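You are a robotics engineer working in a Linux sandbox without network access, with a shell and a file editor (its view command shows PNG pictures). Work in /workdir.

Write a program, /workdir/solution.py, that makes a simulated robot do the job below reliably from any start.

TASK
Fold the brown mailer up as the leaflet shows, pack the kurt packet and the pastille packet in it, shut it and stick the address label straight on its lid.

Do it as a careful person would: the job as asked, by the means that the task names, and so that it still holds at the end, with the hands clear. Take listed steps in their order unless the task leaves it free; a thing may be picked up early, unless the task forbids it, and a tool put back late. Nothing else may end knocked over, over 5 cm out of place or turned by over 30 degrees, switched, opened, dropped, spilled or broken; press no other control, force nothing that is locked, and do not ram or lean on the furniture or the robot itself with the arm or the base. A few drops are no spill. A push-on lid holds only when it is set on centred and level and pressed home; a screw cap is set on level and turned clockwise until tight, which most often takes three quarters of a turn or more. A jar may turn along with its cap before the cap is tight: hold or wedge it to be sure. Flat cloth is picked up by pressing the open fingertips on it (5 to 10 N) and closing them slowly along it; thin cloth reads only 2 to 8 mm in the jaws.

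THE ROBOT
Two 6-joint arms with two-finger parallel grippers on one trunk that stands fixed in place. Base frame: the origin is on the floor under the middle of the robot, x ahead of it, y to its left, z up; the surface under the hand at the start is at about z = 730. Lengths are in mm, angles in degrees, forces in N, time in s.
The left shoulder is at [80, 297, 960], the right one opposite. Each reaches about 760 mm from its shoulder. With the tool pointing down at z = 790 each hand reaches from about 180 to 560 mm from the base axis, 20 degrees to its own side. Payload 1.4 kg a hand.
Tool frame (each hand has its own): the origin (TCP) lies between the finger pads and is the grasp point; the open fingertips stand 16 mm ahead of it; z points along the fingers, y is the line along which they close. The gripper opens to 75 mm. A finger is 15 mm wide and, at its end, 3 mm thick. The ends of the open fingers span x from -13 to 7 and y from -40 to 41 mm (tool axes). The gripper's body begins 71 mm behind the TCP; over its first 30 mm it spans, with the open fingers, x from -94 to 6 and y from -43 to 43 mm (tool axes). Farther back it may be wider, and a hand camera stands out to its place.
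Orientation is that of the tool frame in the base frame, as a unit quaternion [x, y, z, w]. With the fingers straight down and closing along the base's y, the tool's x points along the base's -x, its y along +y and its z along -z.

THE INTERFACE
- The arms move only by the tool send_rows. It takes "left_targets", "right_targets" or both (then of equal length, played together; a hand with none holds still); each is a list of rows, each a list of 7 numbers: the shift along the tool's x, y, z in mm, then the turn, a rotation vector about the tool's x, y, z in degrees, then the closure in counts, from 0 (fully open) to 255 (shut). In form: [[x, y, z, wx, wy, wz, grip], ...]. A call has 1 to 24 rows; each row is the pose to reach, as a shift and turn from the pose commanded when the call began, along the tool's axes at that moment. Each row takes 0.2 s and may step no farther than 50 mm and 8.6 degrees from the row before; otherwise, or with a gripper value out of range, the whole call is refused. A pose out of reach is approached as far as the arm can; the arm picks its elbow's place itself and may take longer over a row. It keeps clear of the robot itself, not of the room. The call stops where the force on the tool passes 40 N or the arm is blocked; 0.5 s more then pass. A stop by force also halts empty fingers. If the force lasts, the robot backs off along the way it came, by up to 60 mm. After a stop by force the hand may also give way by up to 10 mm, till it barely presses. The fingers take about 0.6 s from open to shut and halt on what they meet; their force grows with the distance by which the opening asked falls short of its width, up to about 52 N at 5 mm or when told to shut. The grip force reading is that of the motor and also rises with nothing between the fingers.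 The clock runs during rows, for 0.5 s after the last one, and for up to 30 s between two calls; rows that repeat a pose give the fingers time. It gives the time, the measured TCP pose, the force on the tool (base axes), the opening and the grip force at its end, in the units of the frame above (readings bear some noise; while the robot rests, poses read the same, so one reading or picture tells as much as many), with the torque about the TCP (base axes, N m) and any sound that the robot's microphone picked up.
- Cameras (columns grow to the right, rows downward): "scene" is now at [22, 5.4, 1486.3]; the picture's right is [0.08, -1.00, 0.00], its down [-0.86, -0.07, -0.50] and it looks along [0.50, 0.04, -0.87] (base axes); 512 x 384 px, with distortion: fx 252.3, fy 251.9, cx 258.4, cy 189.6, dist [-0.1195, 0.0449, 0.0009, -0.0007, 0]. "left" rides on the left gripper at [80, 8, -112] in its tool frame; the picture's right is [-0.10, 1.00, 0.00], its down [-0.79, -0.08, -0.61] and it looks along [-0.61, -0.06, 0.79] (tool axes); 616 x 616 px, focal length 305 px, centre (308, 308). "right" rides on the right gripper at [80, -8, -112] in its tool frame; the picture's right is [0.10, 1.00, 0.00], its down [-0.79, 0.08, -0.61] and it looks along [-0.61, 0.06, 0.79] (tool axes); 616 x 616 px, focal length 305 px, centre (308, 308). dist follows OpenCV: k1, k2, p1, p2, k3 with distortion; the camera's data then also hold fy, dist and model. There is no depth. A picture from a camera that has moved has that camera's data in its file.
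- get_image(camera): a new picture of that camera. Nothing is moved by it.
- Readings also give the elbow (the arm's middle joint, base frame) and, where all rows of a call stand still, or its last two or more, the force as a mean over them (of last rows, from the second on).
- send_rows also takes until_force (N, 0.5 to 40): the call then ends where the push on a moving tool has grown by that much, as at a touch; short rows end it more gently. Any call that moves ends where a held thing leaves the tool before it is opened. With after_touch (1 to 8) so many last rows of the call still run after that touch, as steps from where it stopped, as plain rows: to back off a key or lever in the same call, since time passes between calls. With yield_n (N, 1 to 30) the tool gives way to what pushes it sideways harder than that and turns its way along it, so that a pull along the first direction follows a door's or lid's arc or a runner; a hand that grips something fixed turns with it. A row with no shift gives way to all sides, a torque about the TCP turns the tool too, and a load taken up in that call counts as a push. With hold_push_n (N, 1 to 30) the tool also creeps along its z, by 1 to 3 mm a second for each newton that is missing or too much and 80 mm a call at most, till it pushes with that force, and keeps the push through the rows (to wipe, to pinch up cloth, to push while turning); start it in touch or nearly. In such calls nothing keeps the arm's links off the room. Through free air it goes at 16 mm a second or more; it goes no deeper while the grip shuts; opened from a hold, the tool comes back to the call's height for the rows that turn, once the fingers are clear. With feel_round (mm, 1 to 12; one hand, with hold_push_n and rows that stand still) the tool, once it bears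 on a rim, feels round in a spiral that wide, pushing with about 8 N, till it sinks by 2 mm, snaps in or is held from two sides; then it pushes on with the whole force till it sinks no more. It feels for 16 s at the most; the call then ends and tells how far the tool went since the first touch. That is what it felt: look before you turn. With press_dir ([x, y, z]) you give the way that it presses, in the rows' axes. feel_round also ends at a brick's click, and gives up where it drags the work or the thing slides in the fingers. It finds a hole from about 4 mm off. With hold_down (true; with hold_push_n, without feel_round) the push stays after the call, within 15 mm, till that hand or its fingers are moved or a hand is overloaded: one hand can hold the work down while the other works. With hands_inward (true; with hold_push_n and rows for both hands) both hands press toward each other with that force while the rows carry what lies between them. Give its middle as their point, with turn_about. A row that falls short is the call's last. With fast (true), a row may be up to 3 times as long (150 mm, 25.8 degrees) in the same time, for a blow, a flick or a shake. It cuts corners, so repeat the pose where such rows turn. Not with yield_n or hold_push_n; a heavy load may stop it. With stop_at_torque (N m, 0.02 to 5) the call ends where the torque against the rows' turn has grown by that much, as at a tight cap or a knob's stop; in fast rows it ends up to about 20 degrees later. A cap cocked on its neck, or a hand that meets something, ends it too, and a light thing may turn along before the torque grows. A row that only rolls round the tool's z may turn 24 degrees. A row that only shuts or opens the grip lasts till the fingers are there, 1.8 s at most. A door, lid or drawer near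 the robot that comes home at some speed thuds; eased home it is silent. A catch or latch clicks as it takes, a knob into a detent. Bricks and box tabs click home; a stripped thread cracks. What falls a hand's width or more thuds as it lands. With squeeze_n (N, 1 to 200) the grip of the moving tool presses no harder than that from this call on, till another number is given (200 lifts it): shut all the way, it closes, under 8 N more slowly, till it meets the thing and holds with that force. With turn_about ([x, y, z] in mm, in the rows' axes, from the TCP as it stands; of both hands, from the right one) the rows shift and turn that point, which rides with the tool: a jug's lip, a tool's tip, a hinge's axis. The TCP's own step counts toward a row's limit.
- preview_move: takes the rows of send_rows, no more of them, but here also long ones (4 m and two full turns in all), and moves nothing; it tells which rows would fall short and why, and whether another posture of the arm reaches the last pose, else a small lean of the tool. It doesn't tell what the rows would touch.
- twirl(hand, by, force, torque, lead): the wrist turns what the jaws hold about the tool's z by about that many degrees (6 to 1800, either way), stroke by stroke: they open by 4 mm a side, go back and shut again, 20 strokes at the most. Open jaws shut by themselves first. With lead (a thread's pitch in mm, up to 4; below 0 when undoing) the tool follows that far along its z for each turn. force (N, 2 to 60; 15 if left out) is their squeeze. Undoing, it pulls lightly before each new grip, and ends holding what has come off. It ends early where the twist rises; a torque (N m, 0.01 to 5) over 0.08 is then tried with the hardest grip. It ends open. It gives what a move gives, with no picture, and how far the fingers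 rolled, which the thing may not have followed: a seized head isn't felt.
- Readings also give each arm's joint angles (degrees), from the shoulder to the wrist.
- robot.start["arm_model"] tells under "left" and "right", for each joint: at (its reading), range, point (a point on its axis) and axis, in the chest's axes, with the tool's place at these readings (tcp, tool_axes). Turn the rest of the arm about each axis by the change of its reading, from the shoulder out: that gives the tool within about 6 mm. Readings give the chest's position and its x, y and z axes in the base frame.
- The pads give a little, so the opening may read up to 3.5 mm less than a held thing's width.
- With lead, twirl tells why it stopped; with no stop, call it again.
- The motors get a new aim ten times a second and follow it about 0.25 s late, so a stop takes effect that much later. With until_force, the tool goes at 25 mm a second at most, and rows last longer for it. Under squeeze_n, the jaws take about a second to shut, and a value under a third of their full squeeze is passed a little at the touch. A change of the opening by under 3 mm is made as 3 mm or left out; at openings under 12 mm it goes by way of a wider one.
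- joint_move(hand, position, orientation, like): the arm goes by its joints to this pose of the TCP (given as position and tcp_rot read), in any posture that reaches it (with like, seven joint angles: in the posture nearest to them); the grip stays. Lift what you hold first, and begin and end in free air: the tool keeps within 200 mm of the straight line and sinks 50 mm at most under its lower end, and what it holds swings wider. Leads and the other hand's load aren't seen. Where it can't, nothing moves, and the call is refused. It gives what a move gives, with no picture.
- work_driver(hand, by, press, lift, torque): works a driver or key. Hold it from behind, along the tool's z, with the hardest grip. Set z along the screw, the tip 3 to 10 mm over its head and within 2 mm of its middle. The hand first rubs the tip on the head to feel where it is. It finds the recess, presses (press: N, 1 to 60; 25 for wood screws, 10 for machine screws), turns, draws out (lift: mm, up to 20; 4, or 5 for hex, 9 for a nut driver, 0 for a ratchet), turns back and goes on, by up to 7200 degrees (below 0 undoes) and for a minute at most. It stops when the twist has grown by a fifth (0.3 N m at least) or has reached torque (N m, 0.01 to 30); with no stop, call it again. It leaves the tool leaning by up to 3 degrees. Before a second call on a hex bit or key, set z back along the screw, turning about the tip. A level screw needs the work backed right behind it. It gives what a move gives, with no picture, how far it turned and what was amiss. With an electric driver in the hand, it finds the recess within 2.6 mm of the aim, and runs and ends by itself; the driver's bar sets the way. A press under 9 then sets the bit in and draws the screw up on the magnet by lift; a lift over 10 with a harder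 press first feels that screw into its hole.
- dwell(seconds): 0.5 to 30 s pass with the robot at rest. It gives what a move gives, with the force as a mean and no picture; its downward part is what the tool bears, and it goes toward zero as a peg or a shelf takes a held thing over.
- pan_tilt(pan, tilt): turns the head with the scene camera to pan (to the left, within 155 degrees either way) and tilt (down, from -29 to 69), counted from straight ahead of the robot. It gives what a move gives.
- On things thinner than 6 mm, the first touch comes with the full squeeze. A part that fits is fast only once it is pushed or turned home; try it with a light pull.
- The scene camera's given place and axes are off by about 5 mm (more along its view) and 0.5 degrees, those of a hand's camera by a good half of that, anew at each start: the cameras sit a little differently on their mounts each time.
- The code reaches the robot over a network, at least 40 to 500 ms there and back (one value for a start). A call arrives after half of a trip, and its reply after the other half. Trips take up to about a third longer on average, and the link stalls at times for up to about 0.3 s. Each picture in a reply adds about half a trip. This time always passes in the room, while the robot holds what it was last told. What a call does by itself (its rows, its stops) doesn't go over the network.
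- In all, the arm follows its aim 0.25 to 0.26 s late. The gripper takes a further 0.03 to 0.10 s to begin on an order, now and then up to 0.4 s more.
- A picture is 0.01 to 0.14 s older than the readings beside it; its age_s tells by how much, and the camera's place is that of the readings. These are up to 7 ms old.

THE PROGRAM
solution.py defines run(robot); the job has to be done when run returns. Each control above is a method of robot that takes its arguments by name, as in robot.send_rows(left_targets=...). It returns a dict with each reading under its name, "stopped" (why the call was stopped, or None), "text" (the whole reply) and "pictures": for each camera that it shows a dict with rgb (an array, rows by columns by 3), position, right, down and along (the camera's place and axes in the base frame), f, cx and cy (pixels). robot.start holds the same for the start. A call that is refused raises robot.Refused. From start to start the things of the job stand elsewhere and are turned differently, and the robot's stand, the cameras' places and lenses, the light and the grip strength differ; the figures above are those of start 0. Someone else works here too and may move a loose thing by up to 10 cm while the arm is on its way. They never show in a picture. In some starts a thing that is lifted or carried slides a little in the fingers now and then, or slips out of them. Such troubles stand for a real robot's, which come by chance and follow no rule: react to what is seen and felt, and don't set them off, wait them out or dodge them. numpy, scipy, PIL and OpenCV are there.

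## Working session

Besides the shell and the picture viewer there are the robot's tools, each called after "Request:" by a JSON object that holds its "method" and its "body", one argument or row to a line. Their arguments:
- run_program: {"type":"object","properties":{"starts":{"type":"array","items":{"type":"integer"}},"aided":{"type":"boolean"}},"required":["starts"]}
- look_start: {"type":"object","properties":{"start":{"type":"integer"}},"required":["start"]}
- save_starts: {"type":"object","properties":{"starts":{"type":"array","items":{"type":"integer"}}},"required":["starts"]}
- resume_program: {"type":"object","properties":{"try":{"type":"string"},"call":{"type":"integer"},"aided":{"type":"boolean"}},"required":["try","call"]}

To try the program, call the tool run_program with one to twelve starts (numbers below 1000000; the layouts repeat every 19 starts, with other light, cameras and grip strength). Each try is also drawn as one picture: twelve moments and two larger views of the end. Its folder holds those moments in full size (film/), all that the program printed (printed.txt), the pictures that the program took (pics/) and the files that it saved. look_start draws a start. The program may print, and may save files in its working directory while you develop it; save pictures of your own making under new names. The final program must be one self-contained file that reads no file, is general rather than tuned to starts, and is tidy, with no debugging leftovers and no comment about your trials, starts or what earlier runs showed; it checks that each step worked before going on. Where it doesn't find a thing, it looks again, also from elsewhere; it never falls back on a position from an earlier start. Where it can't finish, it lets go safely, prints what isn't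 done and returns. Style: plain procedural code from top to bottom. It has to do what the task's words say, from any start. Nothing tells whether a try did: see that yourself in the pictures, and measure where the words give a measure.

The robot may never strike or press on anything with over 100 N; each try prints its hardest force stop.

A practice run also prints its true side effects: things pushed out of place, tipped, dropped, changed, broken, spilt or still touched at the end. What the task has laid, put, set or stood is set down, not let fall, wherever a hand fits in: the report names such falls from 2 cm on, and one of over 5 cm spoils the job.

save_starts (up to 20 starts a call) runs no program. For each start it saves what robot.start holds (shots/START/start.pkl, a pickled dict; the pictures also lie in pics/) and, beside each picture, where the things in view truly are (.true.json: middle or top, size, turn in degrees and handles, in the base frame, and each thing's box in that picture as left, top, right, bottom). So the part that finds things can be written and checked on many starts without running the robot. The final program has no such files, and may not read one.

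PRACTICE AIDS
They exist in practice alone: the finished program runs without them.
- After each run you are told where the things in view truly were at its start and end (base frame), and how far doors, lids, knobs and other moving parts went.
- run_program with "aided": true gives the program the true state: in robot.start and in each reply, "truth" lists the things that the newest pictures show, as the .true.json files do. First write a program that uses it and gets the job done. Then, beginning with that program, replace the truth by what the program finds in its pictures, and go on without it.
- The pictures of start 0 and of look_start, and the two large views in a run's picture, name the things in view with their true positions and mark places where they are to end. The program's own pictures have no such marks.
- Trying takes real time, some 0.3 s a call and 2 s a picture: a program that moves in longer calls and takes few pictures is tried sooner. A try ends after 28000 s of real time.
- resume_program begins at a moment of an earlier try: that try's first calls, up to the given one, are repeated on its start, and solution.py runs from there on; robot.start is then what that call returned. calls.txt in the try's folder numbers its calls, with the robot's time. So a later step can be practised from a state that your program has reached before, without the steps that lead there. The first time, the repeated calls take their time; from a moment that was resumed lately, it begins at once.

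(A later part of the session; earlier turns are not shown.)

```bash
cd /workdir; cat src/g_fold.py
```

```text
# ---------------------------------------------------------------- creasing

def pin(p, R, load=10):
    """Holds the mailer down with shut fingertips."""
    p = touching(p, R)
    return [way(p + z * UP, R) for z in (10, 4, 0)] + [way(p, R, -press * UP) for press in (2, (2 * load + 6) / 5, (4 * load + 2) / 5, load, load)]


def unpin(h, rise=15):
    at_rest = stay(h, force=(0, 0, 0))
    return [stay(h, force=S.arm[h].force / 2), at_rest, way(at_rest.p + 12 * UP, at_rest.R), way(at_rest.p + rise * UP, at_rest.R, step=45)]


def outward(name):
    return along(*PANELS[name].out)


def finger(R, out, opening):
    """The inner corner of the end of the finger on that side."""
    return vec(4.5, np.sign(R[:, 1] @ out) * opening / 2, 16)


def swung(name, edge, angle, reach=1.0, under=0.0):
    """A point of a panel, a share of the way from its crease to the given edge, with the panel at this angle."""
    panel, edge = PANELS[name], vec(*edge, CARD / 2)
    p = edge - panel.out * ((edge - panel.crease) @ panel.out) * (1 - reach) - under * UP
    return on_panel(name, p, **{name: angle})


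def pry_tuck(x, press):
    """Raises the tuck's edge by friction, far enough for it to stay off the table; False if the finger lost the edge."""
    out, held, holding = outward('tuck'), at(0, 20, CARD), slanted(outward('front'), 35, 12)
    R, start = slanted(out, 12), at(x, 308, 0.5)
    fly({'left': route('left', start + 7 * out + 22 * UP, R, opening=45, point=finger(R, out, 45), over=TABLE + 100),
         'right': route('right', held + 24 * UP, holding, opening=0, over=TABLE + 100)})
    against = pin(held, holding, 12)
    move({'left': [way(start + 7 * out + z * UP, R) for z in (10, 4, 0)] + [way(start + 7 * out, R, -3 * UP, hold=2)], 'right': against})
    floor = np.clip(where('left')[2] - start[2], -5, 5) * UP
    acting = [way(start + floor + gap * out, R, -press * UP - push * out)
              for gap, push in ((4, 2), (2, 3.5), (0, 4.5), (0, 5.5), (0, 6.3), (0, 7), (0, 7.5), (0, 8), (0, 8), (0, 8))]

    def edge(lid):
        return on_panel('tuck', (x, 308, 1), back=min(lid, 9), lid=lid, tuck=min(lid / 4, 4)) + floor

    for a in (0, 0, 0.15, 0.3, 0.6, 1, 1.4, 2, 2.7, 3.5, 4.5, 5.5, 6.5, 7.7, 9, 11, 13, 15, 17, 19, 21, 23, 24, 24):
        radial = unit(edge(a) - on_panel('lid', (x, 127, 1), back=min(a, 9)))
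        acting.append(way(edge(a), R, -8 * radial + min(1.3, a / 6) * np.cross(along(1, 0, 0), radial)))
    move({'left': acting, 'right': [way(against[-1].p, holding, -12 * UP + max(0, -w.force @ out - 2.5) * out) for w in acting]})
    overrun = (edge(24) - where('left')) @ radial;say('  overrun',overrun.round())
    move({'left': [way(edge(18), R, -4 * radial), way(edge(12), R, -1 * radial), way(edge(7) + 8 * out, R), way(edge(6) + 30 * out, R)],
          'right': [way(against[-1].p, holding, -12 * UP + push * out) for push in (1, 0)]})
    return overrun < 20


def break_back():
    """Gets a finger under the raised tuck and lifts it till the back wall's crease gives."""
    out = outward('tuck')
    R = slanted(out, 45, 10)
    edge = on_panel('tuck', (0, 308, 0), back=1, lid=6, tuck=1) if S.box['lid'] < 3 else on_panel('tuck', (0, 308, 0))
    below = edge - min(20, 0.5 * (edge[2] - TABLE)) * UP
    ways = [way(below + 27 * out + 28 * UP, R, opening=75, point=finger(R, out, 75), swing=8), way(below + 17 * out + 7 * UP, R),
            way(below + 10 * out, R, hold=1), way(below - 5 * out, R, step=8), way(below - 25 * out + 8 * UP, R, 0.5 * UP, step=10)]
    for a in (9, 14, 20, 27, 34, 41, 48, 48, 48, 36, 24, 14):
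        ways.append(way(on_panel('tuck', (0, 280, 0), back=max(a, S.box['back']), lid=8, tuck=0), R, 1.2 * UP))
    move({'left': ways + [way(ways[-1].p + 50 * out, R), way(ways[-1].p + 50 * out + 30 * UP, R, opening=0, point=TIP)]})


def tuck_height():
    return on_panel('tuck', (0, 308, 0))[2] - TABLE


def lift_lid_end(least):
    """Creases the blank's back so far that the tuck stands this high off the table."""
    out = outward('tuck')
    for x, press in ((0, 1.8), (-25, 2.6), (25, 1.3), (0, 2.2), (-25, 3.2), (25, 1.8), (0, 2.6), (0, 1.5)):
        try:
            if tuck_height() > 13:
                R, held, holding = slanted(out, 45, 10), at(0, 20, CARD), slanted(-out, 35, 12)
                fly({'left': route('left', at(0, 365, 90), R, opening=75, over=TABLE + 130),
                     'right': route('right', held + 24 * UP, holding, opening=0, over=TABLE + 100)})
                move({'right': pin(held, holding, 12)})
                break_back()
            elif pry_tuck(x, press):
                break_back()
            move({'right': unpin('right', 60)})
        except Stopped:
            recover()
        look({'back': 12, 'lid': 6}, {'back': 1, 'lid': 3}, x=10, y=10)
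        if tuck_height() > least:
            return
        if not is_at(S.first_place, 2) and tuck_height() < 35:
            drag_blank(S.first_place)
    raise GiveUp('the lid could not be lifted off the table')


def beside(h, name, edge, backward):
    """The route that lays an open finger next to a flat panel's edge."""
    out = outward(name)
    R, p = slanted(out, 45, backward), swung(name, edge, 0) + 14 * out + (5.5 + backward / 6) * UP
    return route(h, p + 20 * UP, R, opening=75, point=finger(R, out, 75), over=TABLE + 100) + [way(p + 6 * UP, R), way(p, R)]


def slip_under(h, name, far=34):
    now, out = stay(h), outward(name)
    move({h: [way(now.p - 18 * out + UP, now.R, step=9), way(now.p - far * out + 5 * UP, now.R, step=9, hold=1)]})


def felt_angle(h, name):
    """The angle round a panel's crease at which the fingertip stands."""
    panel = PANELS[name]
    p = apply(inverse(frames(S.box)[panel.parent]), where(h)) - panel.crease
    return np.degrees(np.arctan2(p[2], p @ panel.out))


def raise_front():
    """Tips the blank by pressing its lid down, gets a finger under the front wall and bends it over."""
    out, edge, holding = outward('front'), (30, -126.3), slanted(outward('back'), 35, 12)
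    fly({'left': route('left', on_panel('lid', (0, 215, 30)), holding, opening=0, over=TABLE + 130), 'right': beside('right', 'front', edge, 10)})
    move({'left': [way(at(0, 215, 25), holding, step=15)] + pin(at(0, 215, CARD), holding, 4)})
    slip_under('right', 'front')
    move({'left': unpin('left', 25) + [way(at(0, 205, 90), holding, step=20), way(at(30, 8, 60), holding, step=45), way(at(30, 8, 25), holding)]
          + pin(at(30, 8, CARD), holding, 14)})
    R = stay('right').R

    def at_angle(a, push):
        return way(swung('front', edge, a, 0.82, 1.5), R, frames({**S.box, 'front': a})['front'][:3, 2] * push)

    ways = [way(stay('right').p, R, 1.75 * (UP - out), opening=w, point=finger(R, out, w)) for w in (59, 42, 26)]
    ways += [at_angle(a, push) for a, push in ((22, 4.2), (30, 5.6), (40, 7), (50, 7))]
    for push in (7, 9, 11):
        move({'right': ways + [at_angle(55, push)] * 2})
        ways = [];say('  felt',felt_angle('right', 'front').round())
        if felt_angle('right', 'front') > 58:
            break
    ways = [at_angle(a, np.interp(a, (90, 135), (4.5, 7))) for a in (70, 81, 92, 103, 114, 125, 136, 136, 136)]
    ways += [at_angle(a, push) for a, push in ((120, 2.8), (104, 0.7), (88, 0), (72, 0), (58, 0))]
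    move({'right': ways + [way(ways[-1].p + 30 * (out + UP), R), way(ways[-1].p + 30 * out + 70 * UP, R)]})
    move({'left': unpin('left', 90)})


def stand_lid_up():
    """Pinches the tuck and swings lid and back wall up together, keeping them taut."""
    out, start = outward('back'), dict(S.box)
    held, holding = at(0, 10, CARD), slanted(-out, 22, 12)

    def on_tuck(back, y=274.0, push=0.0, pull=0.0, **more):
        left = np.interp(back, (start['back'], 60), (1, 0))
        bends = {'back': back, 'lid': start['lid'] * left - 4 * (1 - left), 'tuck': start['tuck'] * left}
        T = frames({**S.box, **bends})['tuck']
        R = slanted(out, min(66, 90 - sum(bends.values())), np.interp(S.box['y'], (-10, 90), (20, 42)))
        return way(apply(T, (-5, y, CARD / 2)), R, push * T[:3, 2] + pull * T[:3, 1], swing=8.3, step=45, **more)

    first = on_tuck(start['back'], 335)
    fly({'left': route('left', first.p, first.R, opening=60, over=TABLE + 150),
         'right': route('right', held + 24 * UP, holding, opening=0, over=TABLE + 100)})
    ways = [on_tuck(start['back'], 305), on_tuck(start['back'], hold=1), on_tuck(start['back'], opening=0, hold=3)]
    move({'left': ways, 'right': pin(held, holding, 14)})
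    check_grip('left', CARD)
    ways = [on_tuck(a, push=1.8, pull=np.interp(a, (45, 70), (3.5, 0))) for a in np.r_[start['back'] + 2, np.arange(start['back'] + 6, 98, 7), 98]]
    ways += [on_tuck(a) for a in (90, 78, 66, 56)]
    move({'left': ways + [on_tuck(52, opening=60, hold=2), on_tuck(52, 310), on_tuck(52, 345)]})
    move({'right': unpin('right', 60)})


def raise_back():
    """Bends the back wall far over with shut fingertips, so that it stays well up."""
    out, start = outward('back'), S.box['back']
    backward = np.interp(S.box['y'], (-10, 90), (20, 36))
    R, held, holding = slanted(out, 63, backward), at(0, -18, CARD), slanted(-out, 18, 12)

    def behind(back, push=0.0):
        T = frames({**S.box, 'back': back})['back']
        return way(apply(T, (0, 114, -4)), slanted(out, np.interp(back, (55, 90), (63, 52)), backward), push * T[:3, 2], step=45)

    fly({'left': [way(at(0, 320, 170), stay('left').R, opening=0, step=45), way(at(0, 300, 70), R, step=45, swing=14), way(at(0, 220, 30), R, step=45)],
         'right': route('right', held + 24 * UP, holding, opening=0)})
    ways = [way(at(0, y, z), R) for y, z in ((200, 24), (180, 20), (165, 18), (150, 16), (140, 16), (130, 16), (121, 17), (113, 18))]
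    ways += [behind(a, np.interp(a, (start, 110, 126), (1, 4.2, 7.5))) for a in np.r_[np.linspace(start + 4, 126, 9), 126, 126]]
    ways += [behind(a, push) for a, push in ((112, 3), (95, 1), (75, 0), (55, 0))]
    against = pin(held, holding, 14)
    against += [way(against[-1].p, holding, against[-1].force + max(0, -w.force @ out - 3) * out) for w in ways[8:]]
    move({'left': ways + [way(at(0, 170, 60), R), way(at(0, 290, 150), R, step=45)], 'right': against})
    move({'right': unpin('right', 90)})


def ready(h):
    """The route to a place beside the mailer from which the hand's camera sees it."""
    return route(h, at(200 * ACROSS[h], -30, 150), slanted(outward(h + ' outer'), 20, 5), over=TABLE + 130)


def front_grip(h, place=None, angle=85, x=35):
    """Where a hand pinches the upright front wall with the mailer at this place."""
    box = {**S.box, **dict(zip(PLACE, place_of(S.box) if place is None else place)), 'front': angle}
    return apply(frames(box)['front'], (x * ACROSS[h], -104, CARD / 2)), rz(box['yaw']) @ rx(85 - angle) @ rz(90 - 90 * SIDE[h]) @ ry(-23) @ DOWN


def take_front(h, others, **grip):
    """Pinches the front wall and draws it upright; a second try reaches for a wall that leans farther out."""
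    p, R = front_grip(h, **grip)
    for out, dip in ((12, 2), (22, 15)):
        start = p + out * outward('front') - dip * UP
        fly({h: route(h, start + (45 + dip) * UP, R, opening=70, over=TABLE + 135), **others})
        move({h: [way(start + 15 * UP, R), way(start, R, hold=1), way(p, R, opening=0, hold=3)]})
        if holds(h, CARD):
            return
        move({h: [way(p, R, opening=30, hold=1), way(p + 50 * UP, R)]})
        others = {}
    raise Stopped('the front wall was missed')


def leave_front(h, p, spring=6, opening=50):
    R, aside = stay(h).R, p + spring * outward('front')
    return [way(p, R), way(aside, R, opening=opening, hold=2), way(aside - 60 * R[:, 2] + 12 * own_side(h), R)]


def slide_to(h, goal):
    """Takes the mailer by its front wall and slides it to another place."""
    take_front(h, {OTHER[h]: ready(OTHER[h])} if abs(wrap(goal[2] - S.box['yaw'])) < 30 else {}, angle=90, x=55)
    path = best_path(outline(S.box), place_of(S.box), goal, held=True)
    length = max(abs(path[-1, 2] - path[0, 2]) / 6, np.linalg.norm(path[-1, :2] - path[0, :2]) / 20)
    places = [[np.interp(t, np.linspace(0, 1, len(path)), c) for c in path.T] for t in eased(length, 1)]
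    move({h: [way(*front_grip(h, place, 90, 55), step=45, swing=8.3) for place in places + places[-1:]]})
    S.box.update(zip(PLACE, goal))
    move({h: leave_front(h, stay(h).p, 9)})
    fly({h: ready(h) for h in SIDE})


def bring_to(h, goal):
    """Slides the mailer to this place till a look shows it there."""
    for _ in range(4):
        before = dict(zip(PLACE, place_of(S.box)))
        try:
            slide_to(h, goal)
        except Stopped:
            recover()
        look({**dict(zip(PLACE, goal)), 'front': 69}, before, x=12, y=12, yaw=6)
        if is_at(goal, 1.3):
            return
    raise GiveUp('the mailer would not slide into place')


def carry_round():
    """Turns the mailer so that its sides point to the two arms."""
    R = front_grip('left')[1]
    fly({'right': rest('right'), 'left': [way(at(0, 290, 150), stay('left').R), way(at(-20, 280, 255), R, step=45, swing=14),
                                          way(at(-35, 170, 255), R, step=60), way(at(-35, -40, 130), R, step=70)]})
    bring_to('left', S.place_for['ears'])


def pushing(p, R, way_on):
    """Where the shut fingertips are when their end touches p on its way in this direction."""
    return p + 5.5 * R[:, 0] - way_on * (abs(way_on @ R) @ (8, 3, 0))


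def ear_ways(h, wall):
    """Ways for shut fingertips that get behind an ear and bend it far in; its wall gives as it is pushed."""
    name, out, back = '%s %s ear' % (h, wall), outward(h + ' outer'), wall == 'back'
    ways = []
    for a, push in ((-40, 0), (-24, 0), (-8, 0.3), (8, 1.2), *((a, 2.1) for a in range(22, 62, 13)), *((a, 1.7) for a in range(75, 168, 14)),
                    (168, 2.5), (168, 2.5), (146, 0.5), (121, 0), (96, 0), (71, 0)):
        R = slanted(out, np.interp(a, (20, 90), (45, 30)), np.interp(a, (20, 110), (5, 15) if back else (14, 8)))
        T = frames({**S.box, name: a, wall: S.box[wall] + 8 * push * cos(a)})[name]
        p = apply(T, (ACROSS[h] * np.interp(a, (40, 100), (133, 140)), 93 if back else -89, 0))
        ways.append(way(np.maximum(pushing(p, R, T[:3, 2]), touching(vec(p[0], p[1], TABLE + 7), R) * UP - (999, 999, 0)), R, push * T[:3, 2] * (1, 1, back)))
    return ways


def across(h, x, z, y=-10):
    """A point so far out toward this hand's side, and so high."""
    return at(ACROSS[h] * x, y, z)


def fold_ears(h):
    """Bends in those ears of a side that still stand out while the other hand holds the base down."""
    other, out = OTHER[h], outward(h + ' outer')
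    held, holding = across(h, 15, CARD), slanted(-out, 25, 12)
    for k, wall in enumerate(wall for wall in ('front', 'back') if S.box['%s %s ear' % (h, wall)] < 74):
        ways = ear_ways(h, wall)
        first, R, aside = ways[0].p, ways[0].R, 45 * out + 12 * outward(wall)
        routes = {h: route(h, first + aside + 25 * UP, R, opening=0, over=TABLE + 120)}
        fly(routes if k else {**routes, other: route(other, held + 24 * UP, holding, opening=0, over=TABLE + 120)})
        ways = ([way(first + aside + 4 * UP, R, hold=1), way(first + aside - 25 * out + 2 * UP, R)] + ways
                + [way(ways[-1].p + 60 * UP + 15 * out, ways[-1].R)])
        S.ears=getattr(S,'ears',0)+(h=='right' and wall=='front');S.trace=2*(S.ears==2 and wall=='front' and h=='right')
        move({h: ways} if k else {h: ways, other: pin(held, holding, 14)});S.trace=0
    move({other: unpin(other, 100)})
    fly({side: ready(side) for side in SIDE})


def raise_side(h):
    """Lifts the mailer by its front wall to get a finger under a side flap, sets it down and bends the flap upright."""
    other, outer, edge, out = OTHER[h], h + ' outer', (ACROSS[h] * 229.3, -10), outward(h + ' outer')
    take_front(other, {h: beside(h, outer, edge, 28)})
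    p, R = front_grip(other)
    move({other: way(p + 42 * UP + 8 * outward('back'), R, step=15)})
    slip_under(h, outer, 28)
    under = stay(h)
    ways = [way(under.p, under.R, opening=w, point=finger(under.R, out, w)) for w in (68, 61, 54, 47, 40, 40, 40, 40)]
    for a, push in ((14, 1), (22, 1.7), *((a, 2) for a in range(32, 93, 10)), (98, 2), (98, 2), (85, 1), (70, 0.3), (55, 0), (40, 0), (28, 0)):
        ways.append(way(swung(outer, edge, a, 0.83, 1.5), under.R, push * (cos(a) * UP - sin(a) * out)))
    move({h: ways + [way(ways[-1].p + 50 * out + 15 * UP, under.R), way(ways[-1].p + 60 * out + 80 * UP, under.R)],
          other: [way(p + z * UP, R) for z in (24, 12, 6, 3, 0)] + [way(p, R, -press * UP) for press in (2, 5, 8)]})
    move({other: [way(p, R, -3 * UP)] + leave_front(other, p)})


def hold_ends(h):
    """Pinches a back ear and bears down on it till the back wall is upright; the fingers then lie on the front ear and keep that wall up too."""
    other, name, start, out = OTHER[h], h + ' back ear', S.box['back'], outward(h + ' outer')
    backward = np.interp(reach_to(h, across(h, 95, 0, 60)), (455, 505), (6, 22))

    def on_ear(back, press=0.0, skew=0.0, above=0.0, **more):
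        share = np.interp(back, (start, 90), (0, 1))
        skew *= min(1, 2 * share)
        p = on_panel(name, (ACROSS[h] * 146, 97, CARD / 2), **{'back': back, name: 88 + skew})
        R = rz(-0.4 * ACROSS[h] * skew) @ slanted(out, -2, backward + (58 - backward) * share)
        to_crease = unit(np.cross(out, np.cross(at(0, 64, 0) - p, out)))
        return way(p + above * UP, R, press * (0.8 * (1 - share) * (to_crease + UP) - UP), **more)

    first = on_ear(start, above=50)
    take_front(other, {h: route(h, first.p, first.R, opening=36, over=TABLE + 120)}, angle=90, x=63)
    move({h: [on_ear(start, above=15), on_ear(start, hold=1), on_ear(start, opening=0, hold=4)], other: stay(other, force=-3 * UP)}, squeeze_n=10)
    check_grip(h, CARD)
    ways, angles = [on_ear(start, 4)], np.linspace(start, 92, 8)
    for skew in (5, 9, -4):
        move({h: ways + [on_ear(a, 8, skew) for a in angles] + [on_ear(92, 10, skew, hold=2)]}, snaps=1);say('  ends',skew,where(h)[2]-stay(h).p[2]);fine(other,'ends')
        if where(h)[2] > stay(h).p[2] + 0.5:
            break
        ways, angles = [on_ear(a, press, skew) for a, press in ((88, 5), (78, 2), (68, 2), (64, 3))], (64, 64, 72, 79, 86, 92)
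    move({h: stay(h, hold=1), other: stay(other)}, squeeze_n=200)
    move({other: leave_front(other, stay(other).p, 0, 30)})
    S.box.update({'front': 88, 'back': 88, name: 90})


def roll_over(h, ease):
    """Pushes a side flap upright and over the ears with one finger, backs its wall with the other and pinches it shut."""
    other, outer, top, inner, out = OTHER[h], h + ' outer', h + ' top', h + ' inner', outward(h + ' outer')

    def straddle(wall, bend, inward, down, clear=0.0):
        first, y = min(0.75 * bend, 90), np.interp(bend, (110, 160), (10, 28))
        T = frames({**S.box, outer: wall, top: first, inner: bend - first})
        outside = apply(T[outer], (ACROSS[h] * 147, y, -np.interp(bend, (60, 100), (9, 0))))
        inside = apply(T[inner], (ACROSS[h] * np.interp(bend, (50, 110), (197, 210)), y, -clear))
        span = inside - outside
        outward_lean = np.clip(np.degrees(np.arctan2(span[2], -span @ out)), 0, np.interp(wall, (30, 58), (40, 56)))
        R = slanted(out, outward_lean, np.interp(bend, (100, 160), (30, 48)))
        closing = R[:, 1] * np.sign(-R[:, 1] @ out)
        opening = span @ closing if bend > 40 else np.interp(wall, (50, 88), (30, 56))
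        return way(inside - closing * opening / 2, R, -inward * out - down * UP, opening=min(75, opening), point=TIP, swing=8.3)

    bent = S.box[top] + S.box[inner]
    if bent < 60:
        steps = [(30, 0, 0, 0, 8), (44, 0, 0.1, -0.1), (58, 0, 0.6, -0.4), (72, 2, 1.2, -0.4), (84, 4, 1.8, -0.2), (91, 8, 3, 0.3),
                 (92, 20, 4.4, 1.6), (92, 32, 5, 3), (92, 44, 4.6, 4.1), (92, 56, 3.7, 4.6), (92, 68, 2.8, 4.4), *[(91, 80, 2, 4.2)] * 4, (91, 92, 1.7, 4)]
    else:
        steps = [(wall, min(bent, 104), push, 0, 14) for wall, push in ((35, 0), (50, 0.5), (62, 1.5), (74, 2.3), (84, 2.8), (91, 3), (91, 3))]
    steps += [(90, 104, 1.4, 4.5), (90, 116, 1.2, 5.8), (90, 126, 1, 7), (90, 134, 1, 7.5), (90, 142, 1, 7.5), (90, 150, 1, 7), (90, 162, 1.2, 5), (90, 174, 1.5, 3)]
    ways = [straddle(*step) for step in steps]
    fly({h: route(h, ways[0].p + 45 * out + 25 * UP, ways[0].R, opening=ways[0].opening, over=TABLE + 150)})
    ways += [way(ways[-1].p, ways[-1].R, -3 * UP, opening=0, hold=2)]
    held = stay(other)
    easing = np.interp(np.arange(-len(ways), 0), (-15, -12), (0, 1)) * ease
    others = [way(held.p + 6 * e * UP, held.R, held.force * (1 - e) - 0.8 * (w.force @ out) * out) for e, w in zip(easing, ways)]
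    move({h: ways, other: others}, snaps=3);fine(h,'roll')
    check_grip(h, 9)
    S.box.update({outer: 90, top: 85, inner: 93})


def drop_tabs(h, anew=False):
    """Keeps a light pinch on the rolled wall and presses on its ridge with the palm till the tabs click."""
    def pressing(press, backward=51, above=0.0, **more):
        return way(across(h, 95, 67 + above, -35), slanted(outward(h + ' outer'), -1, backward), -press * UP, point=PALM, **more)

    if anew:
        first = pressing(0, above=75)
        fly({h: route(h, first.p, first.R, opening=30, point=PALM)})
        move({h: [pressing(0, above=10), pressing(3, opening=0, hold=3)]})
    hardest = 19
    for squeeze in (4, 7, 3, 5):
        move({h: stay(h, hold=1)}, squeeze_n=squeeze);fine(h,'eased')
        borne = go({h: [pressing(press) for press in (4, 9, 13, 16, hardest)] + [pressing(hardest, backward) for backward in (53, 55, 55)]}, snaps=2);fine(h,'pressed%d'%hardest);say(S.clicks,S.last[h+'_ft_force'])
        if S.clicks >= 2:
            go({h: [pressing(14, 55), pressing(hardest - 4, 55, opening=24, hold=2)]}, snaps=1);fine(h,'seated')
            break
        hardest += np.clip(33 - np.linalg.norm(S.last[h + '_ft_force']), 0, 4) if borne else -3
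        move({h: [pressing(10, 55), pressing(3, 53), pressing(3)]}, snaps=1)
        move({h: pressing(3, hold=2)}, squeeze_n=200);fine(h,'again')
    move({h: [pressing(8, 55), pressing(3, 55, opening=24, hold=1), pressing(0, 55, 10), pressing(0, 55, 75)]}, snaps=1, squeeze_n=200);fine(h,'let go')


def take_side(h):
    """Pinches a rolled side wall."""
    R, p = slanted(outward(h + ' outer'), 0, 22), across(h, 95, 40)
    fly({h: route(h, p - 65 * R[:, 2], R, opening=40)})
    move({h: [way(p, R, step=20, hold=1), way(p, R, opening=0, hold=3)]})
    check_grip(h, 9)


def slide_by_side(goal, press):
    """Slides the mailer, pinched by its left wall, to this place and bears down on it there."""
    start, R, ways = place_of(S.box), stay('left').R, []
    for t in eased(max(np.linalg.norm((goal - start)[:2]) / 20, abs(goal[2] - start[2]) / 5), 1):
        S.box.update(zip(PLACE, start + t * (goal - start)))
        ways.append(way(across('left', 95, 40), rz(t * (goal[2] - start[2])) @ R))
    move({'left': ways + [way(ways[-1].p, ways[-1].R, -share * press * UP) for share in (0, 0.4, 1)]})


def slide_between(goal):
    """Clamps the mailer's side walls between the shut fingertips and slides it to this place."""
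    def clamp(h, push=0.0, clear=0.0):
        out = outward(h + ' outer')
        R = slanted(out, 35, 22)
        return way(pushing(across(h, 100 + clear, 30 + clear / 2, -25), R, -out), R, -push * out, point=TIP)

    start = place_of(S.box)
    fly({h: route(h, clamp(h, clear=40).p, clamp(h).R, opening=0, over=TABLE + 130) for h in SIDE})
    ways = {h: [clamp(h, clear=clear) for clear in (25, 12, 4, 0)] + [clamp(h, push) for push in (2.5, 5)] for h in SIDE}
    for t in eased(max(np.linalg.norm((goal - start)[:2]) / 15, abs(goal[2] - start[2]) / 4), 1):
        S.box.update(zip(PLACE, start + t * (goal - start)))
        for h in SIDE:
            ways[h].append(clamp(h, 5))
    move({h: ways[h] + [clamp(h, push) for push in (5, 2, 0)] + [clamp(h, clear=clear) for clear in (12, 40)] for h in SIDE})
    fly({h: ready(h) for h in SIDE})


def square_up(goal):
    """Slides the walled mailer back to this place if it has strayed."""
    for _ in range(3):
        if is_at(goal, 1.2):
            return
        before = dict(zip(PLACE, place_of(S.box)));say('  square up',before,goal)
        try:
            slide_between(goal)
        except Stopped:
            recover()
        look(dict(zip(PLACE, goal)), before, x=10, y=10, yaw=5)
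    if not is_at(goal, 2.5):
        raise GiveUp('the mailer would not slide into place')


def lock_side(h):
    S.clicks = 0
    roll_over(h, h == 'left')
    drop_tabs(h)


def lock_left_side():
    hold_ends('right');S.only='^[FB]|^[oit]L';brief('held')
    lock_side('left')
    held = stay('right')
    move({'right': [way(held.p, held.R, opening=30, hold=2)] + [way(held.p - 50 * held.R[:, 2] + z * UP, held.R) for z in (25, 90)]})
    fly({h: ready(h) for h in SIDE})
    S.box.update(front=87, back=89)


def lock_right_side():
    """Takes the mailer by its rolled side to where the other side has room, and from there to its place for packing."""
    take_side('left')
    slide_by_side(S.place_for['right'], 10)
    look(x=8, y=8, yaw=4, holding=True)
    lock_side('right')
    fly({'right': route('right', vec(410, -170, TABLE + 160), slanted(own_side('right'), 20, 5), over=TABLE + 130)})
    slide_by_side(PACKING_PLACE, 0)
    held = stay('left')
    move({'left': [way(held.p, held.R, opening=36, hold=2), way(held.p - 75 * held.R[:, 2], held.R)]})
    fly({h: ready(h) for h in SIDE})
```

```bash
cd /workdir; cat src/h_pack.py src/j_run.py
```

```text
# ---------------------------------------------------------------- packing and shutting

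def packet_grip(name):
    """The best grip across a packet's width, a little short of its middle, and the room that it has."""
    packet, other = S.things[name], S.things[PACKETS[1 - PACKETS.index(name)]]
    near = np.vstack([laid(outline(S.box), place_of(S.box)), laid(np.mgrid[-25:26:25, -50:51:20].reshape(2, -1).T, np.r_[other.top[:2], other.yaw])])
    fingers = laid(np.mgrid[-45:46:90, -30:31:15].reshape(2, -1).T, np.r_[packet.top[:2], packet.yaw])
    grips = []
    for heading in packet.yaw + vec(90, -90):
        for angle in (25, 12):
            R = lean(heading, angle)
            p = touching(np.r_[packet.top[:2] + 10 * vec(cos(heading), sin(heading)), TABLE + 3], R)
            grips.append((p, R, min(15, cKDTree(near).query(fingers)[0].min() - 20, *(room('left', p + z * UP, R, 75) for z in (10, 90)))))
    return max(grips, key=lambda grip: grip[2])


def take_packet(name):
    """Grips a packet and lifts it, first sliding it to where there is room for that; False if it isn't held then."""
    size = LOOKS[name].width
    seek(name, 'left')
    for _ in range(3):
        p, R, spare = packet_grip(name)
        if spare > 0:
            break
        shove(name, parking_spot(name, laid(outline(S.box, [(x, y) for x in (-150, -200) for y in (-60, 0, 60)]), place_of(S.box)), True)[0])
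    fly({'left': route('left', p + 40 * UP, R, opening=75, over=TABLE + 100)})
    move({'left': [way(p + 15 * UP, R), way(p, R, step=8, hold=1), way(p, R, opening=0, hold=5)]}, squeeze_n=25)
    say('  grip', width('left'), p, S.last['left_gripper_force'])
    move({'left': [way(p + 10 * UP, R), way(p + 95 * UP, R, hold=1)]})
    return abs(width('left') - size) < 7


def put_packet(name, x):
    """Sets the held packet down on the mailer's floor; False if it was lost on the way."""
    R, size = lean(S.box['yaw'] - 90, np.degrees(np.arccos(-stay('left').R[2, 2]))), LOOKS[name].width
    p = touching(at(x, -4, CARD + 3), R)
    move({'left': route('left', at(-210, -35, 100), R)[:-1] + [way(at(x, -20, 100), R, step=40), way(at(x, -9, 85), R, hold=1)]})
    move({'left': [way(at(x, -4, 60), R, step=15), way(p + 8 * UP, R, step=15), way(p, R, step=4), way(p, R, -3 * UP, hold=1)]})
    held = abs(width('left') - size) < 7;say('  at release', width('left'))
    move({'left': [way(p, R, opening=size + 8, hold=2), way(p + 30 * UP, R, step=15), way(at(x, -20, 115), R, hold=1)]}, squeeze_n=200)
    return held


def redness_inside():
    """The redness over the mailer's floor, beyond that of the table, in squares of 4 mm."""
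    view, spots = take_view('scene'), np.insert(np.mgrid[-80:81:4, -35:56:4].reshape(2, -1).T, 2, 23, axis=1)
    return sample(view.red, pixels(view, camera_pose(view), on_panel('base', spots))) - table_colour(view)[0]


def lies_outside(name):
    packet = find_thing(take_view('scene'), name)
    return packet is not None and np.linalg.norm((packet.top - at(0, 0, 0))[:2]) > 110


def pack_both():
    """Lays the packets side by side in the mailer; the pale one and the red one must then show on its brown floor."""
    square_up(PACKING_PLACE)
    floor = np.median(redness_inside())
    for name, x, change in zip(PACKETS, (-29, 33), (-0.33, 0.45)):
        for _ in range(5):
            if name in S.handled:
                break
            set_down = False
            try:
                if take_packet(name):
                    set_down = put_packet(name, x)
                else:
                    move({'left': stay('left', opening=75, hold=2)}, squeeze_n=200)
            except Stopped:
                recover()
            fly({'left': [way(at(-200, -40, 130), stay('left').R, step=60)]})
            look()
            area = 16 * ((redness_inside() - floor) / change > 1).sum();say('  area', name, area, set_down, truth().get(name))
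            if area > 2200 and (set_down or area > 3400 and not lies_outside(name)):
                S.things[name] = SimpleNamespace(top=at(x, 6, CARD + LOOKS[name].height), yaw=S.box['yaw'])
                S.handled.add(name)
        if name not in S.handled:
            raise GiveUp('the %s is not in the mailer' % name)


def on_flap(name, p, toward, camera, **angles):
    """A pinch at this point of a panel, with the fingers along one way in the panel and the camera to another."""
    T = frames({**S.box, **angles})[name]
    return apply(T, (*p, CARD / 2)), T[:3, :3] @ tool(toward, np.cross(toward, camera))


def on_wing(h, wing, lid, clear=0.0, down=0.0, **more):
    s = ACROSS[h]
    p, R = on_flap(h + ' wing', (s * 127, 208), vec(-s * sin(37), -cos(37), 0), vec(s, 0, 0), lid=lid, **{h + ' wing': wing})
    return way(p - clear * R[:, 2], R, -down * UP, swing=8.3, **more)


def leave_wing(h, lid):
    last = on_wing(h, 84, lid - 8, 50)
    return [on_wing(h, 84, lid, down=2), on_wing(h, 84, lid, opening=24, hold=2), on_wing(h, 86, lid - 3, 28), last,
            way(last.p + along(60 * ACROSS[h], 0, 20), last.R)]


def fold_wings():
    """Pinches both wings of the lid, turns them in and lowers the lid till they are between the side walls."""
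    start, bent = S.box['lid'], {h: min(S.box[h + ' wing'], 70) for h in SIDE}
    first = {h: on_wing(h, bent[h], start) for h in SIDE}
    fly({h: route(h, w.p + along(55 * ACROSS[h] * cos(bent[h]), -55 * sin(bent[h]), 10), w.R, opening=50) for h, w in first.items()})
    move({h: [on_wing(h, bent[h], start, hold=1), on_wing(h, bent[h], start, opening=0, hold=3)] for h in SIDE})
    for h in SIDE:
        check_grip(h, CARD)
    move({h: [on_wing(h, a, 0, down=1.5) for a in np.linspace(bent[h] + 4, 94, 14)] + [on_wing(h, 94, 0, down=2, hold=1)] for h in SIDE})
    move({h: [on_wing(h, 94, a, down=np.interp(a, (0, 25), (2, 4))) for a in (4, 9, 14, 19, 24, 29, 34, 38, 42, 42)] for h in SIDE})
    S.box.update({'lid': 42, 'left wing': 88, 'right wing': 88})


def by_tuck(skew, tuck, lid=42, clear=0.0, force=(0, 0, 0), **more):
    """The right hand's pinch on its end of the tuck."""
    p, R = on_flap('tuck', (62, 284), vec(-sin(skew), -cos(skew), 0), vec(-1, 0, 0), lid=lid, tuck=tuck)
    return way(p - clear * R[:, 2], R, along(*force), swing=8.3, **more)


def take_tuck(skew, tuck, lid):
    first = by_tuck(skew, tuck, lid, 70)
    fly({'right': route('right', first.p, first.R, opening=70)})
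    move({'right': [by_tuck(skew, tuck, lid, 30), by_tuck(skew, tuck, lid, hold=1), by_tuck(skew, tuck, lid, opening=0, hold=3)]})
    check_grip('right', CARD)


def leave_tuck(skew, tuck, lid):
    return [by_tuck(skew, tuck, lid), by_tuck(skew, tuck, lid, opening=45, hold=2), by_tuck(skew, tuck, lid, 70)]


def bend_tuck():
    """The right hand goes over from its wing to the tuck, bends it as far as the wrist goes and draws the lid down by it."""
    def farthest(skew):
        return next(a for a in range(0, 71, 2) if a == 70 or margin_of('right', by_tuck(skew, a, 38)) < 4)

    skew = max(range(56, 79, 2), key=farthest)
    most = farthest(skew);say('  most',most,skew)
    move({'right': leave_wing('right', 42), 'left': [on_wing('left', 90, 42, down=4), on_wing('left', 87, 42, down=6)]})
    take_tuck(skew, 0, 42)
    move({'left': leave_wing('left', 42), 'right': [by_tuck(skew, 0, force=(0, 0, -1.5))]})
    ways = [by_tuck(skew, a, np.interp(a, (0, 30), (42, 38)), force=(0, min(a / 30, 0.7), -0.7)) for a in np.r_[np.linspace(4, most, 9), most, most]]
    ways += [by_tuck(skew, tuck, lid, force=(0, 0, -down))
             for tuck, lid, down in ((most - 10, 40, 1), (36, 45, 2), (29, 51, 2.5), (22, 57, 3), (17, 61, 3), (17, 61, 3), (21, 55, 1), (23, 47, 0))]
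    move({'right': ways + leave_tuck(skew, 22, 43)})


def upright(h, forward, aside):
    """A tool that closes from the mailer's front to its back; its top leans to the front and to its own side."""
    return turn(along(forward, 0, 0)) @ lean(S.box['yaw'] + 90 + 90 * SIDE[h], aside)


def behind_lid(push=0.0, clear=0.0):
    """The left hand's shut fingertips against the back wall, under the lid's hinge."""
    R = upright('left', 0, 48) @ rz(-40)
    return way(pushing(at(-2 * clear, 68 + min(0.7 * clear, 14), 48 + 0.8 * clear), R, along(0, -1, 0)), R, push * along(0, -1, -0.4), point=TIP)


def backed(approach, ways, leaving):
    """The right hand goes these ways at the tuck while the left hand keeps the mailer from sliding back."""
    first, aside = approach[0], behind_lid(clear=65)
    fly({'right': route('right', first.p, first.R, opening=first.opening or 0, point=first.point, over=first.p[2]),
         'left': route('left', aside.p, aside.R, opening=0)})
    move({'left': [behind_lid(clear=gap) for gap in (50, 35, 20, 10, 4, 0)], 'right': approach});S.trace=6*(start_no()%2)*(len(ways)>20);S.both=1
    move({'right': ways, 'left': [behind_lid(max(0, 0.85 * w.force @ along(0, 1, 0))) for w in ways]}, snaps=3);S.trace=0;both('done');S.both=0
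    move({'right': leaving, 'left': [behind_lid(clear=gap) for gap in (8, 20, 35, 50, 65)]});both('left')


def curl_tuck():
    """The sloping back of the fingers bends the tuck far under."""
    def on_edge(tuck, push=0.0, clear=0.0):
        slope = np.interp(S.box['lid'] + tuck, (105, 130, 165), (42, 35, 20))
        R, normal = turn(along(42 - slope, 0, 0)) @ turn(along(0, 12, 0)) @ rz(S.box['yaw'] + 90) @ DOWN, along(0, cos(slope), -sin(slope))
        back = np.interp(tuck, (20, 50, 124), (20, 25, 19))
        return way(on_panel('tuck', (3, 308, 0), tuck=tuck) - clear * normal, R, push * normal, point=(-9 - 0.81 * back, 0, 16 - back))

    start = min(S.box['tuck'], 25)
    steps = [(25, 1), (32, 3.5), (40, 5.2), (48, 6.5), (56, 6.8), (65, 5.8), (75, 4.8), (85, 4.2), (95, 3.9), (105, 3.8), (115, 3.9),
             (124, 4), (124, 4), (124, 4), (110, 2.3), (92, 1), (74, 0), (60, 0)]
    backed([on_edge(start, clear=clear) for clear in (36, 30, 18, 9, 3, 0)], [on_edge(*step) for step in steps],
           [on_edge(55, clear=12), on_edge(45, clear=35)])


def tuck_in():
    """One finger keeps the tuck bent under while the other lowers the lid, till the tuck is behind the front wall."""
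    lid_rests, tuck_rests = S.box['lid'], min(S.box['tuck'], 62)

    def astride(lid, tuck, press=0.0, clear=0.0):
        T = frames({**S.box, 'lid': lid, 'tuck': tuck})
        front, back = apply(T['tuck'], (2, 293, -clear)), apply(T['lid'], (2, 214, 0))
        span = back - front
        R = upright('right', max(22, np.degrees(np.arctan2(span[2], span @ along(0, 1, 0)))), 18)
        closing = R[:, 1] * np.sign(R[:, 1] @ span)
        opening = min(72, span @ closing + np.interp(tuck, (70, 105), (10, 0)))
        push = np.clip(0.08 * (tuck - tuck_rests), 0, 4.5)
        return way(front + closing * opening / 2, R, push * T['tuck'][:3, 2] + press * T['lid'][:3, 2], opening=opening, point=TIP, swing=8.3)

    def on_lid(forward, opening, push=0.0, press=0.0, clear=0.0):
        T, R = frames({**S.box, 'lid': 75})['lid'], upright('right', forward, 18)
        return way(apply(T, (2, 212, -clear)), R, along(0, push, 0) + press * T[:3, 2],
                   opening=opening, point=finger(R, along(0, 1, 0), opening), swing=8.3)

    high = np.clip(lid_rests + 12, 45, 52)
    ways = [astride(np.interp(a, (tuck_rests, 90), (lid_rests, high)), a, max(0, a - 90) / 12) for a in np.linspace(tuck_rests + 4, 108, 7)]
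    ways += [astride(lid, 113, press) for lid, press in ((high + 1, 2.5), (54, 3.3), (57, 4), (60, 4.8), (63, 5.6), (66, 6.3), (69, 7), (72, 7.3), *[(74, 7.5)] * 3)]
    first = astride(lid_rests, tuck_rests, clear=12)
    backed([way(first.p - gap * first.R[:, 2], first.R, opening=first.opening, point=TIP) for gap in (45, 30, 15, 5, 0)] + [astride(lid_rests, tuck_rests)],
           ways + [on_lid(*step) for step in ((37, 49, 3.5, 6), (29, 49, 2.3, 4.7), (21, 49, 1, 3.7), (14, 53, 0, 3.2), *[(14, 62, 0, 3.2)] * 2)],
           [on_lid(14, 62, clear=clear) for clear in (0, 15, 40, 65)])


def press_home():
    """The left hand's shut fingertips press on the middle of the lid."""
    def on_lid(lid, down=0.0, clear=0.0):
        T, R = frames({**S.box, 'lid': lid})['lid'], upright('left', 0, 38)
        return way(pushing(apply(T, (-8, 189, -clear)), R, T[:3, 2]), R, -down * UP, point=TIP)

    start = min(S.box['lid'], 75)
    above = on_lid(start, clear=30)
    fly({'left': route('left', above.p, above.R, opening=0, over=above.p[2]) + [on_lid(start, clear=10)], 'right': ready('right')})
    move({'left': [on_lid(start, 1), on_lid(start + 2, 4)] + [on_lid(*step) for step in ((78, 7), (82, 9), (86, 10), (90, 11), *[(90, 13)] * 4)]})
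    move({'left': unpin('left', 70)})
    fly({'left': ready('left')})


# ---------------------------------------------------------------- the job

def attempt(step, outcomes, least, tries=3, **spread):
    """Does a step till a look shows that no angle is less than its least; outcomes holds the angles that it may leave."""
    for _ in range(tries):
        before = {name: S.box[name] for name in outcomes[0]}
        try:
            step()
        except Stopped as e:
            recover();say('  FAILED',e)
        look(*outcomes, before, **spread)
        if all(S.box[name] >= angle for name, angle in least.items()):
            return True
        say('  FAILED', {name: round(S.box[name]) for name in least})
    return False


def insist(done, trouble):
    if not done:
        raise GiveUp(trouble)


def front_wall_up():
    for least in (52, 62, 68):
        lift_lid_end(least)
        if attempt(raise_front, [{'front': 68}], {'front': 55}, 1 + (least == 68), front=6, lid=3):
            return
    raise GiveUp('the front wall stays down')


def back_wall_up():
    insist(attempt(stand_lid_up, [{'back': 38, 'lid': 5}], {'back': 26}, tuck=2), 'the lid stays down')
    insist(attempt(raise_back, [{'back': 47, 'lid': 2}], {'back': 39}, tuck=2) or S.box['back'] > 33, 'the back wall stays down')


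def ears_and_side_up(h):
    ears, outer = [h + ' front ear', h + ' back ear'], h + ' outer'
    outcomes = [{**dict(zip(ears, angles)), 'front': 52, 'back': 34} for angles in ((87, 87), (87, 0), (0, 87))]
    insist(attempt(lambda: fold_ears(h), outcomes, dict.fromkeys(ears, 74)) or min(S.box[ear] for ear in ears) > 60, 'an ear stays out')
    S.box.update(dict.fromkeys(ears, 87))
    if h == 'right' and abs(S.place_for['ears'][1] - S.place_for[h][1]) > 10:
        bring_to('left', S.place_for[h])
    insist(attempt(lambda: raise_side(h), [{outer: 39, 'front': 68, 'back': 39}], {outer: 24}, x=8, y=8), 'a side wall stays down')


def lock(h, step):
    """Rolls a side wall over till it stands by itself and both of its tabs have clicked."""
    names = [h + ' outer', h + ' top', h + ' inner', 'front', 'back']
    rolled, sprung = (90, 85, 93, 87, 89), (50, 33, 70, 68, 42) if h == 'left' else (50, 33, 70, 87, 89)
    stands = False
    for _ in range(5):
        before, again = [S.box[name] for name in names], stands
        try:
            drop_tabs(h, anew=True) if again else step()
        except Stopped as e:
            recover();say('  FAILED',e)
        look(*(dict(zip(names, angles)) for angles in (rolled, sprung, before)), x=8, y=8, yaw=4)
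        stands = S.box[h + ' outer'] > 80
        if stands and (S.clicks >= 2 or again):
            S.box.update(zip(names, rolled))
            return
        say('  FAILED lock')
    raise GiveUp('a side wall would not lock')


def wings_and_tuck():
    square_up(PACKING_PLACE)
    names = ['left wing', 'right wing', 'lid', 'tuck']
    outcomes = [dict(zip(names, angles)) for angles in ((87, 87, 41, 20), (55, 55, 10, 0))]
    insist(attempt(lambda: (fold_wings(), bend_tuck()), outcomes, dict(zip(names, (70, 70, 28))), x=8, y=8, yaw=4), 'the wings are not between the walls')
    S.box.update(dict.fromkeys(names[:2], 87))


def lid_shut():
    inside, outside, spread = {'lid': 76, 'tuck': 100}, {'lid': 57, 'tuck': 66}, {'x': 8, 'y': 8, 'yaw': 4}
    for _ in range(7):
        square_up(SHUTTING_PLACE)
        if S.box['lid'] > 82 or S.box['lid'] + S.box['tuck'] > 152:
            if attempt(press_home, [{'lid': 90, 'tuck': 89}, outside], {'lid': 84}, 1, **spread):
                S.box.update(lid=90, tuck=89)
                return
        elif S.box['tuck'] < 40:
            attempt(curl_tuck, [{'lid': 37, 'tuck': 60}], {'tuck': 40}, 1, **spread)
        else:
            attempt(tuck_in, [inside, outside], {'lid': 66}, 1, **spread)
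    raise GiveUp('the lid would not shut')


def label_on():
    for _ in range(4):
        if 'label' in S.handled:
            fly({h: ready(h) for h in SIDE})
            look(x=8, y=8)
            if label_shows():
                press_label()
                return
        square_up(PACKING_PLACE);label_shows()
        grip = take_label()
        look(holding=True)
        S.handled.add('label')
        lay_label(grip)
    raise GiveUp('the label could not be taken')


def hands_clear():
    fly({h: rest(h) for h in SIDE});lab('end')
    insist(label_shows(), 'the label is not on the lid')


STAGES = (('laying the blank ready', get_ready),
          ('raising the front wall', front_wall_up),
          ('raising the back wall', back_wall_up),
          ('turning the mailer', carry_round),
          ('folding the right ears and side', lambda: ears_and_side_up('right')),
          ('sliding the mailer over', lambda: bring_to('right', S.place_for['left'])),
          ('folding the left ears and side', lambda: ears_and_side_up('left')),
          ('locking the left side', lambda: lock('left', lock_left_side)),
          ('locking the right side', lambda: lock('right', lock_right_side)),
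          ('packing', pack_both),
          ('folding the wings and the tuck', wings_and_tuck),
          ('shutting the lid', lid_shut),
          ('sticking the label on', label_on),
          ('the last check', hands_clear))


def do(stage):
    try:
        stage()
    except Stopped as e:
        recover();say('  FAILED stage',e)
        stage()
    anchor()


def run(robot):
    begin(robot)
    for k, (_, stage) in enumerate(STAGES):
        try:
            do(stage)
        except (GiveUp, robot.Refused) as trouble:
            recover()
            print('Gave up: %s. Not done: %s.' % (trouble, ', '.join(name for name, _ in STAGES[k:])))
            return
    print('The mailer is folded, packed, shut and labelled.')
```

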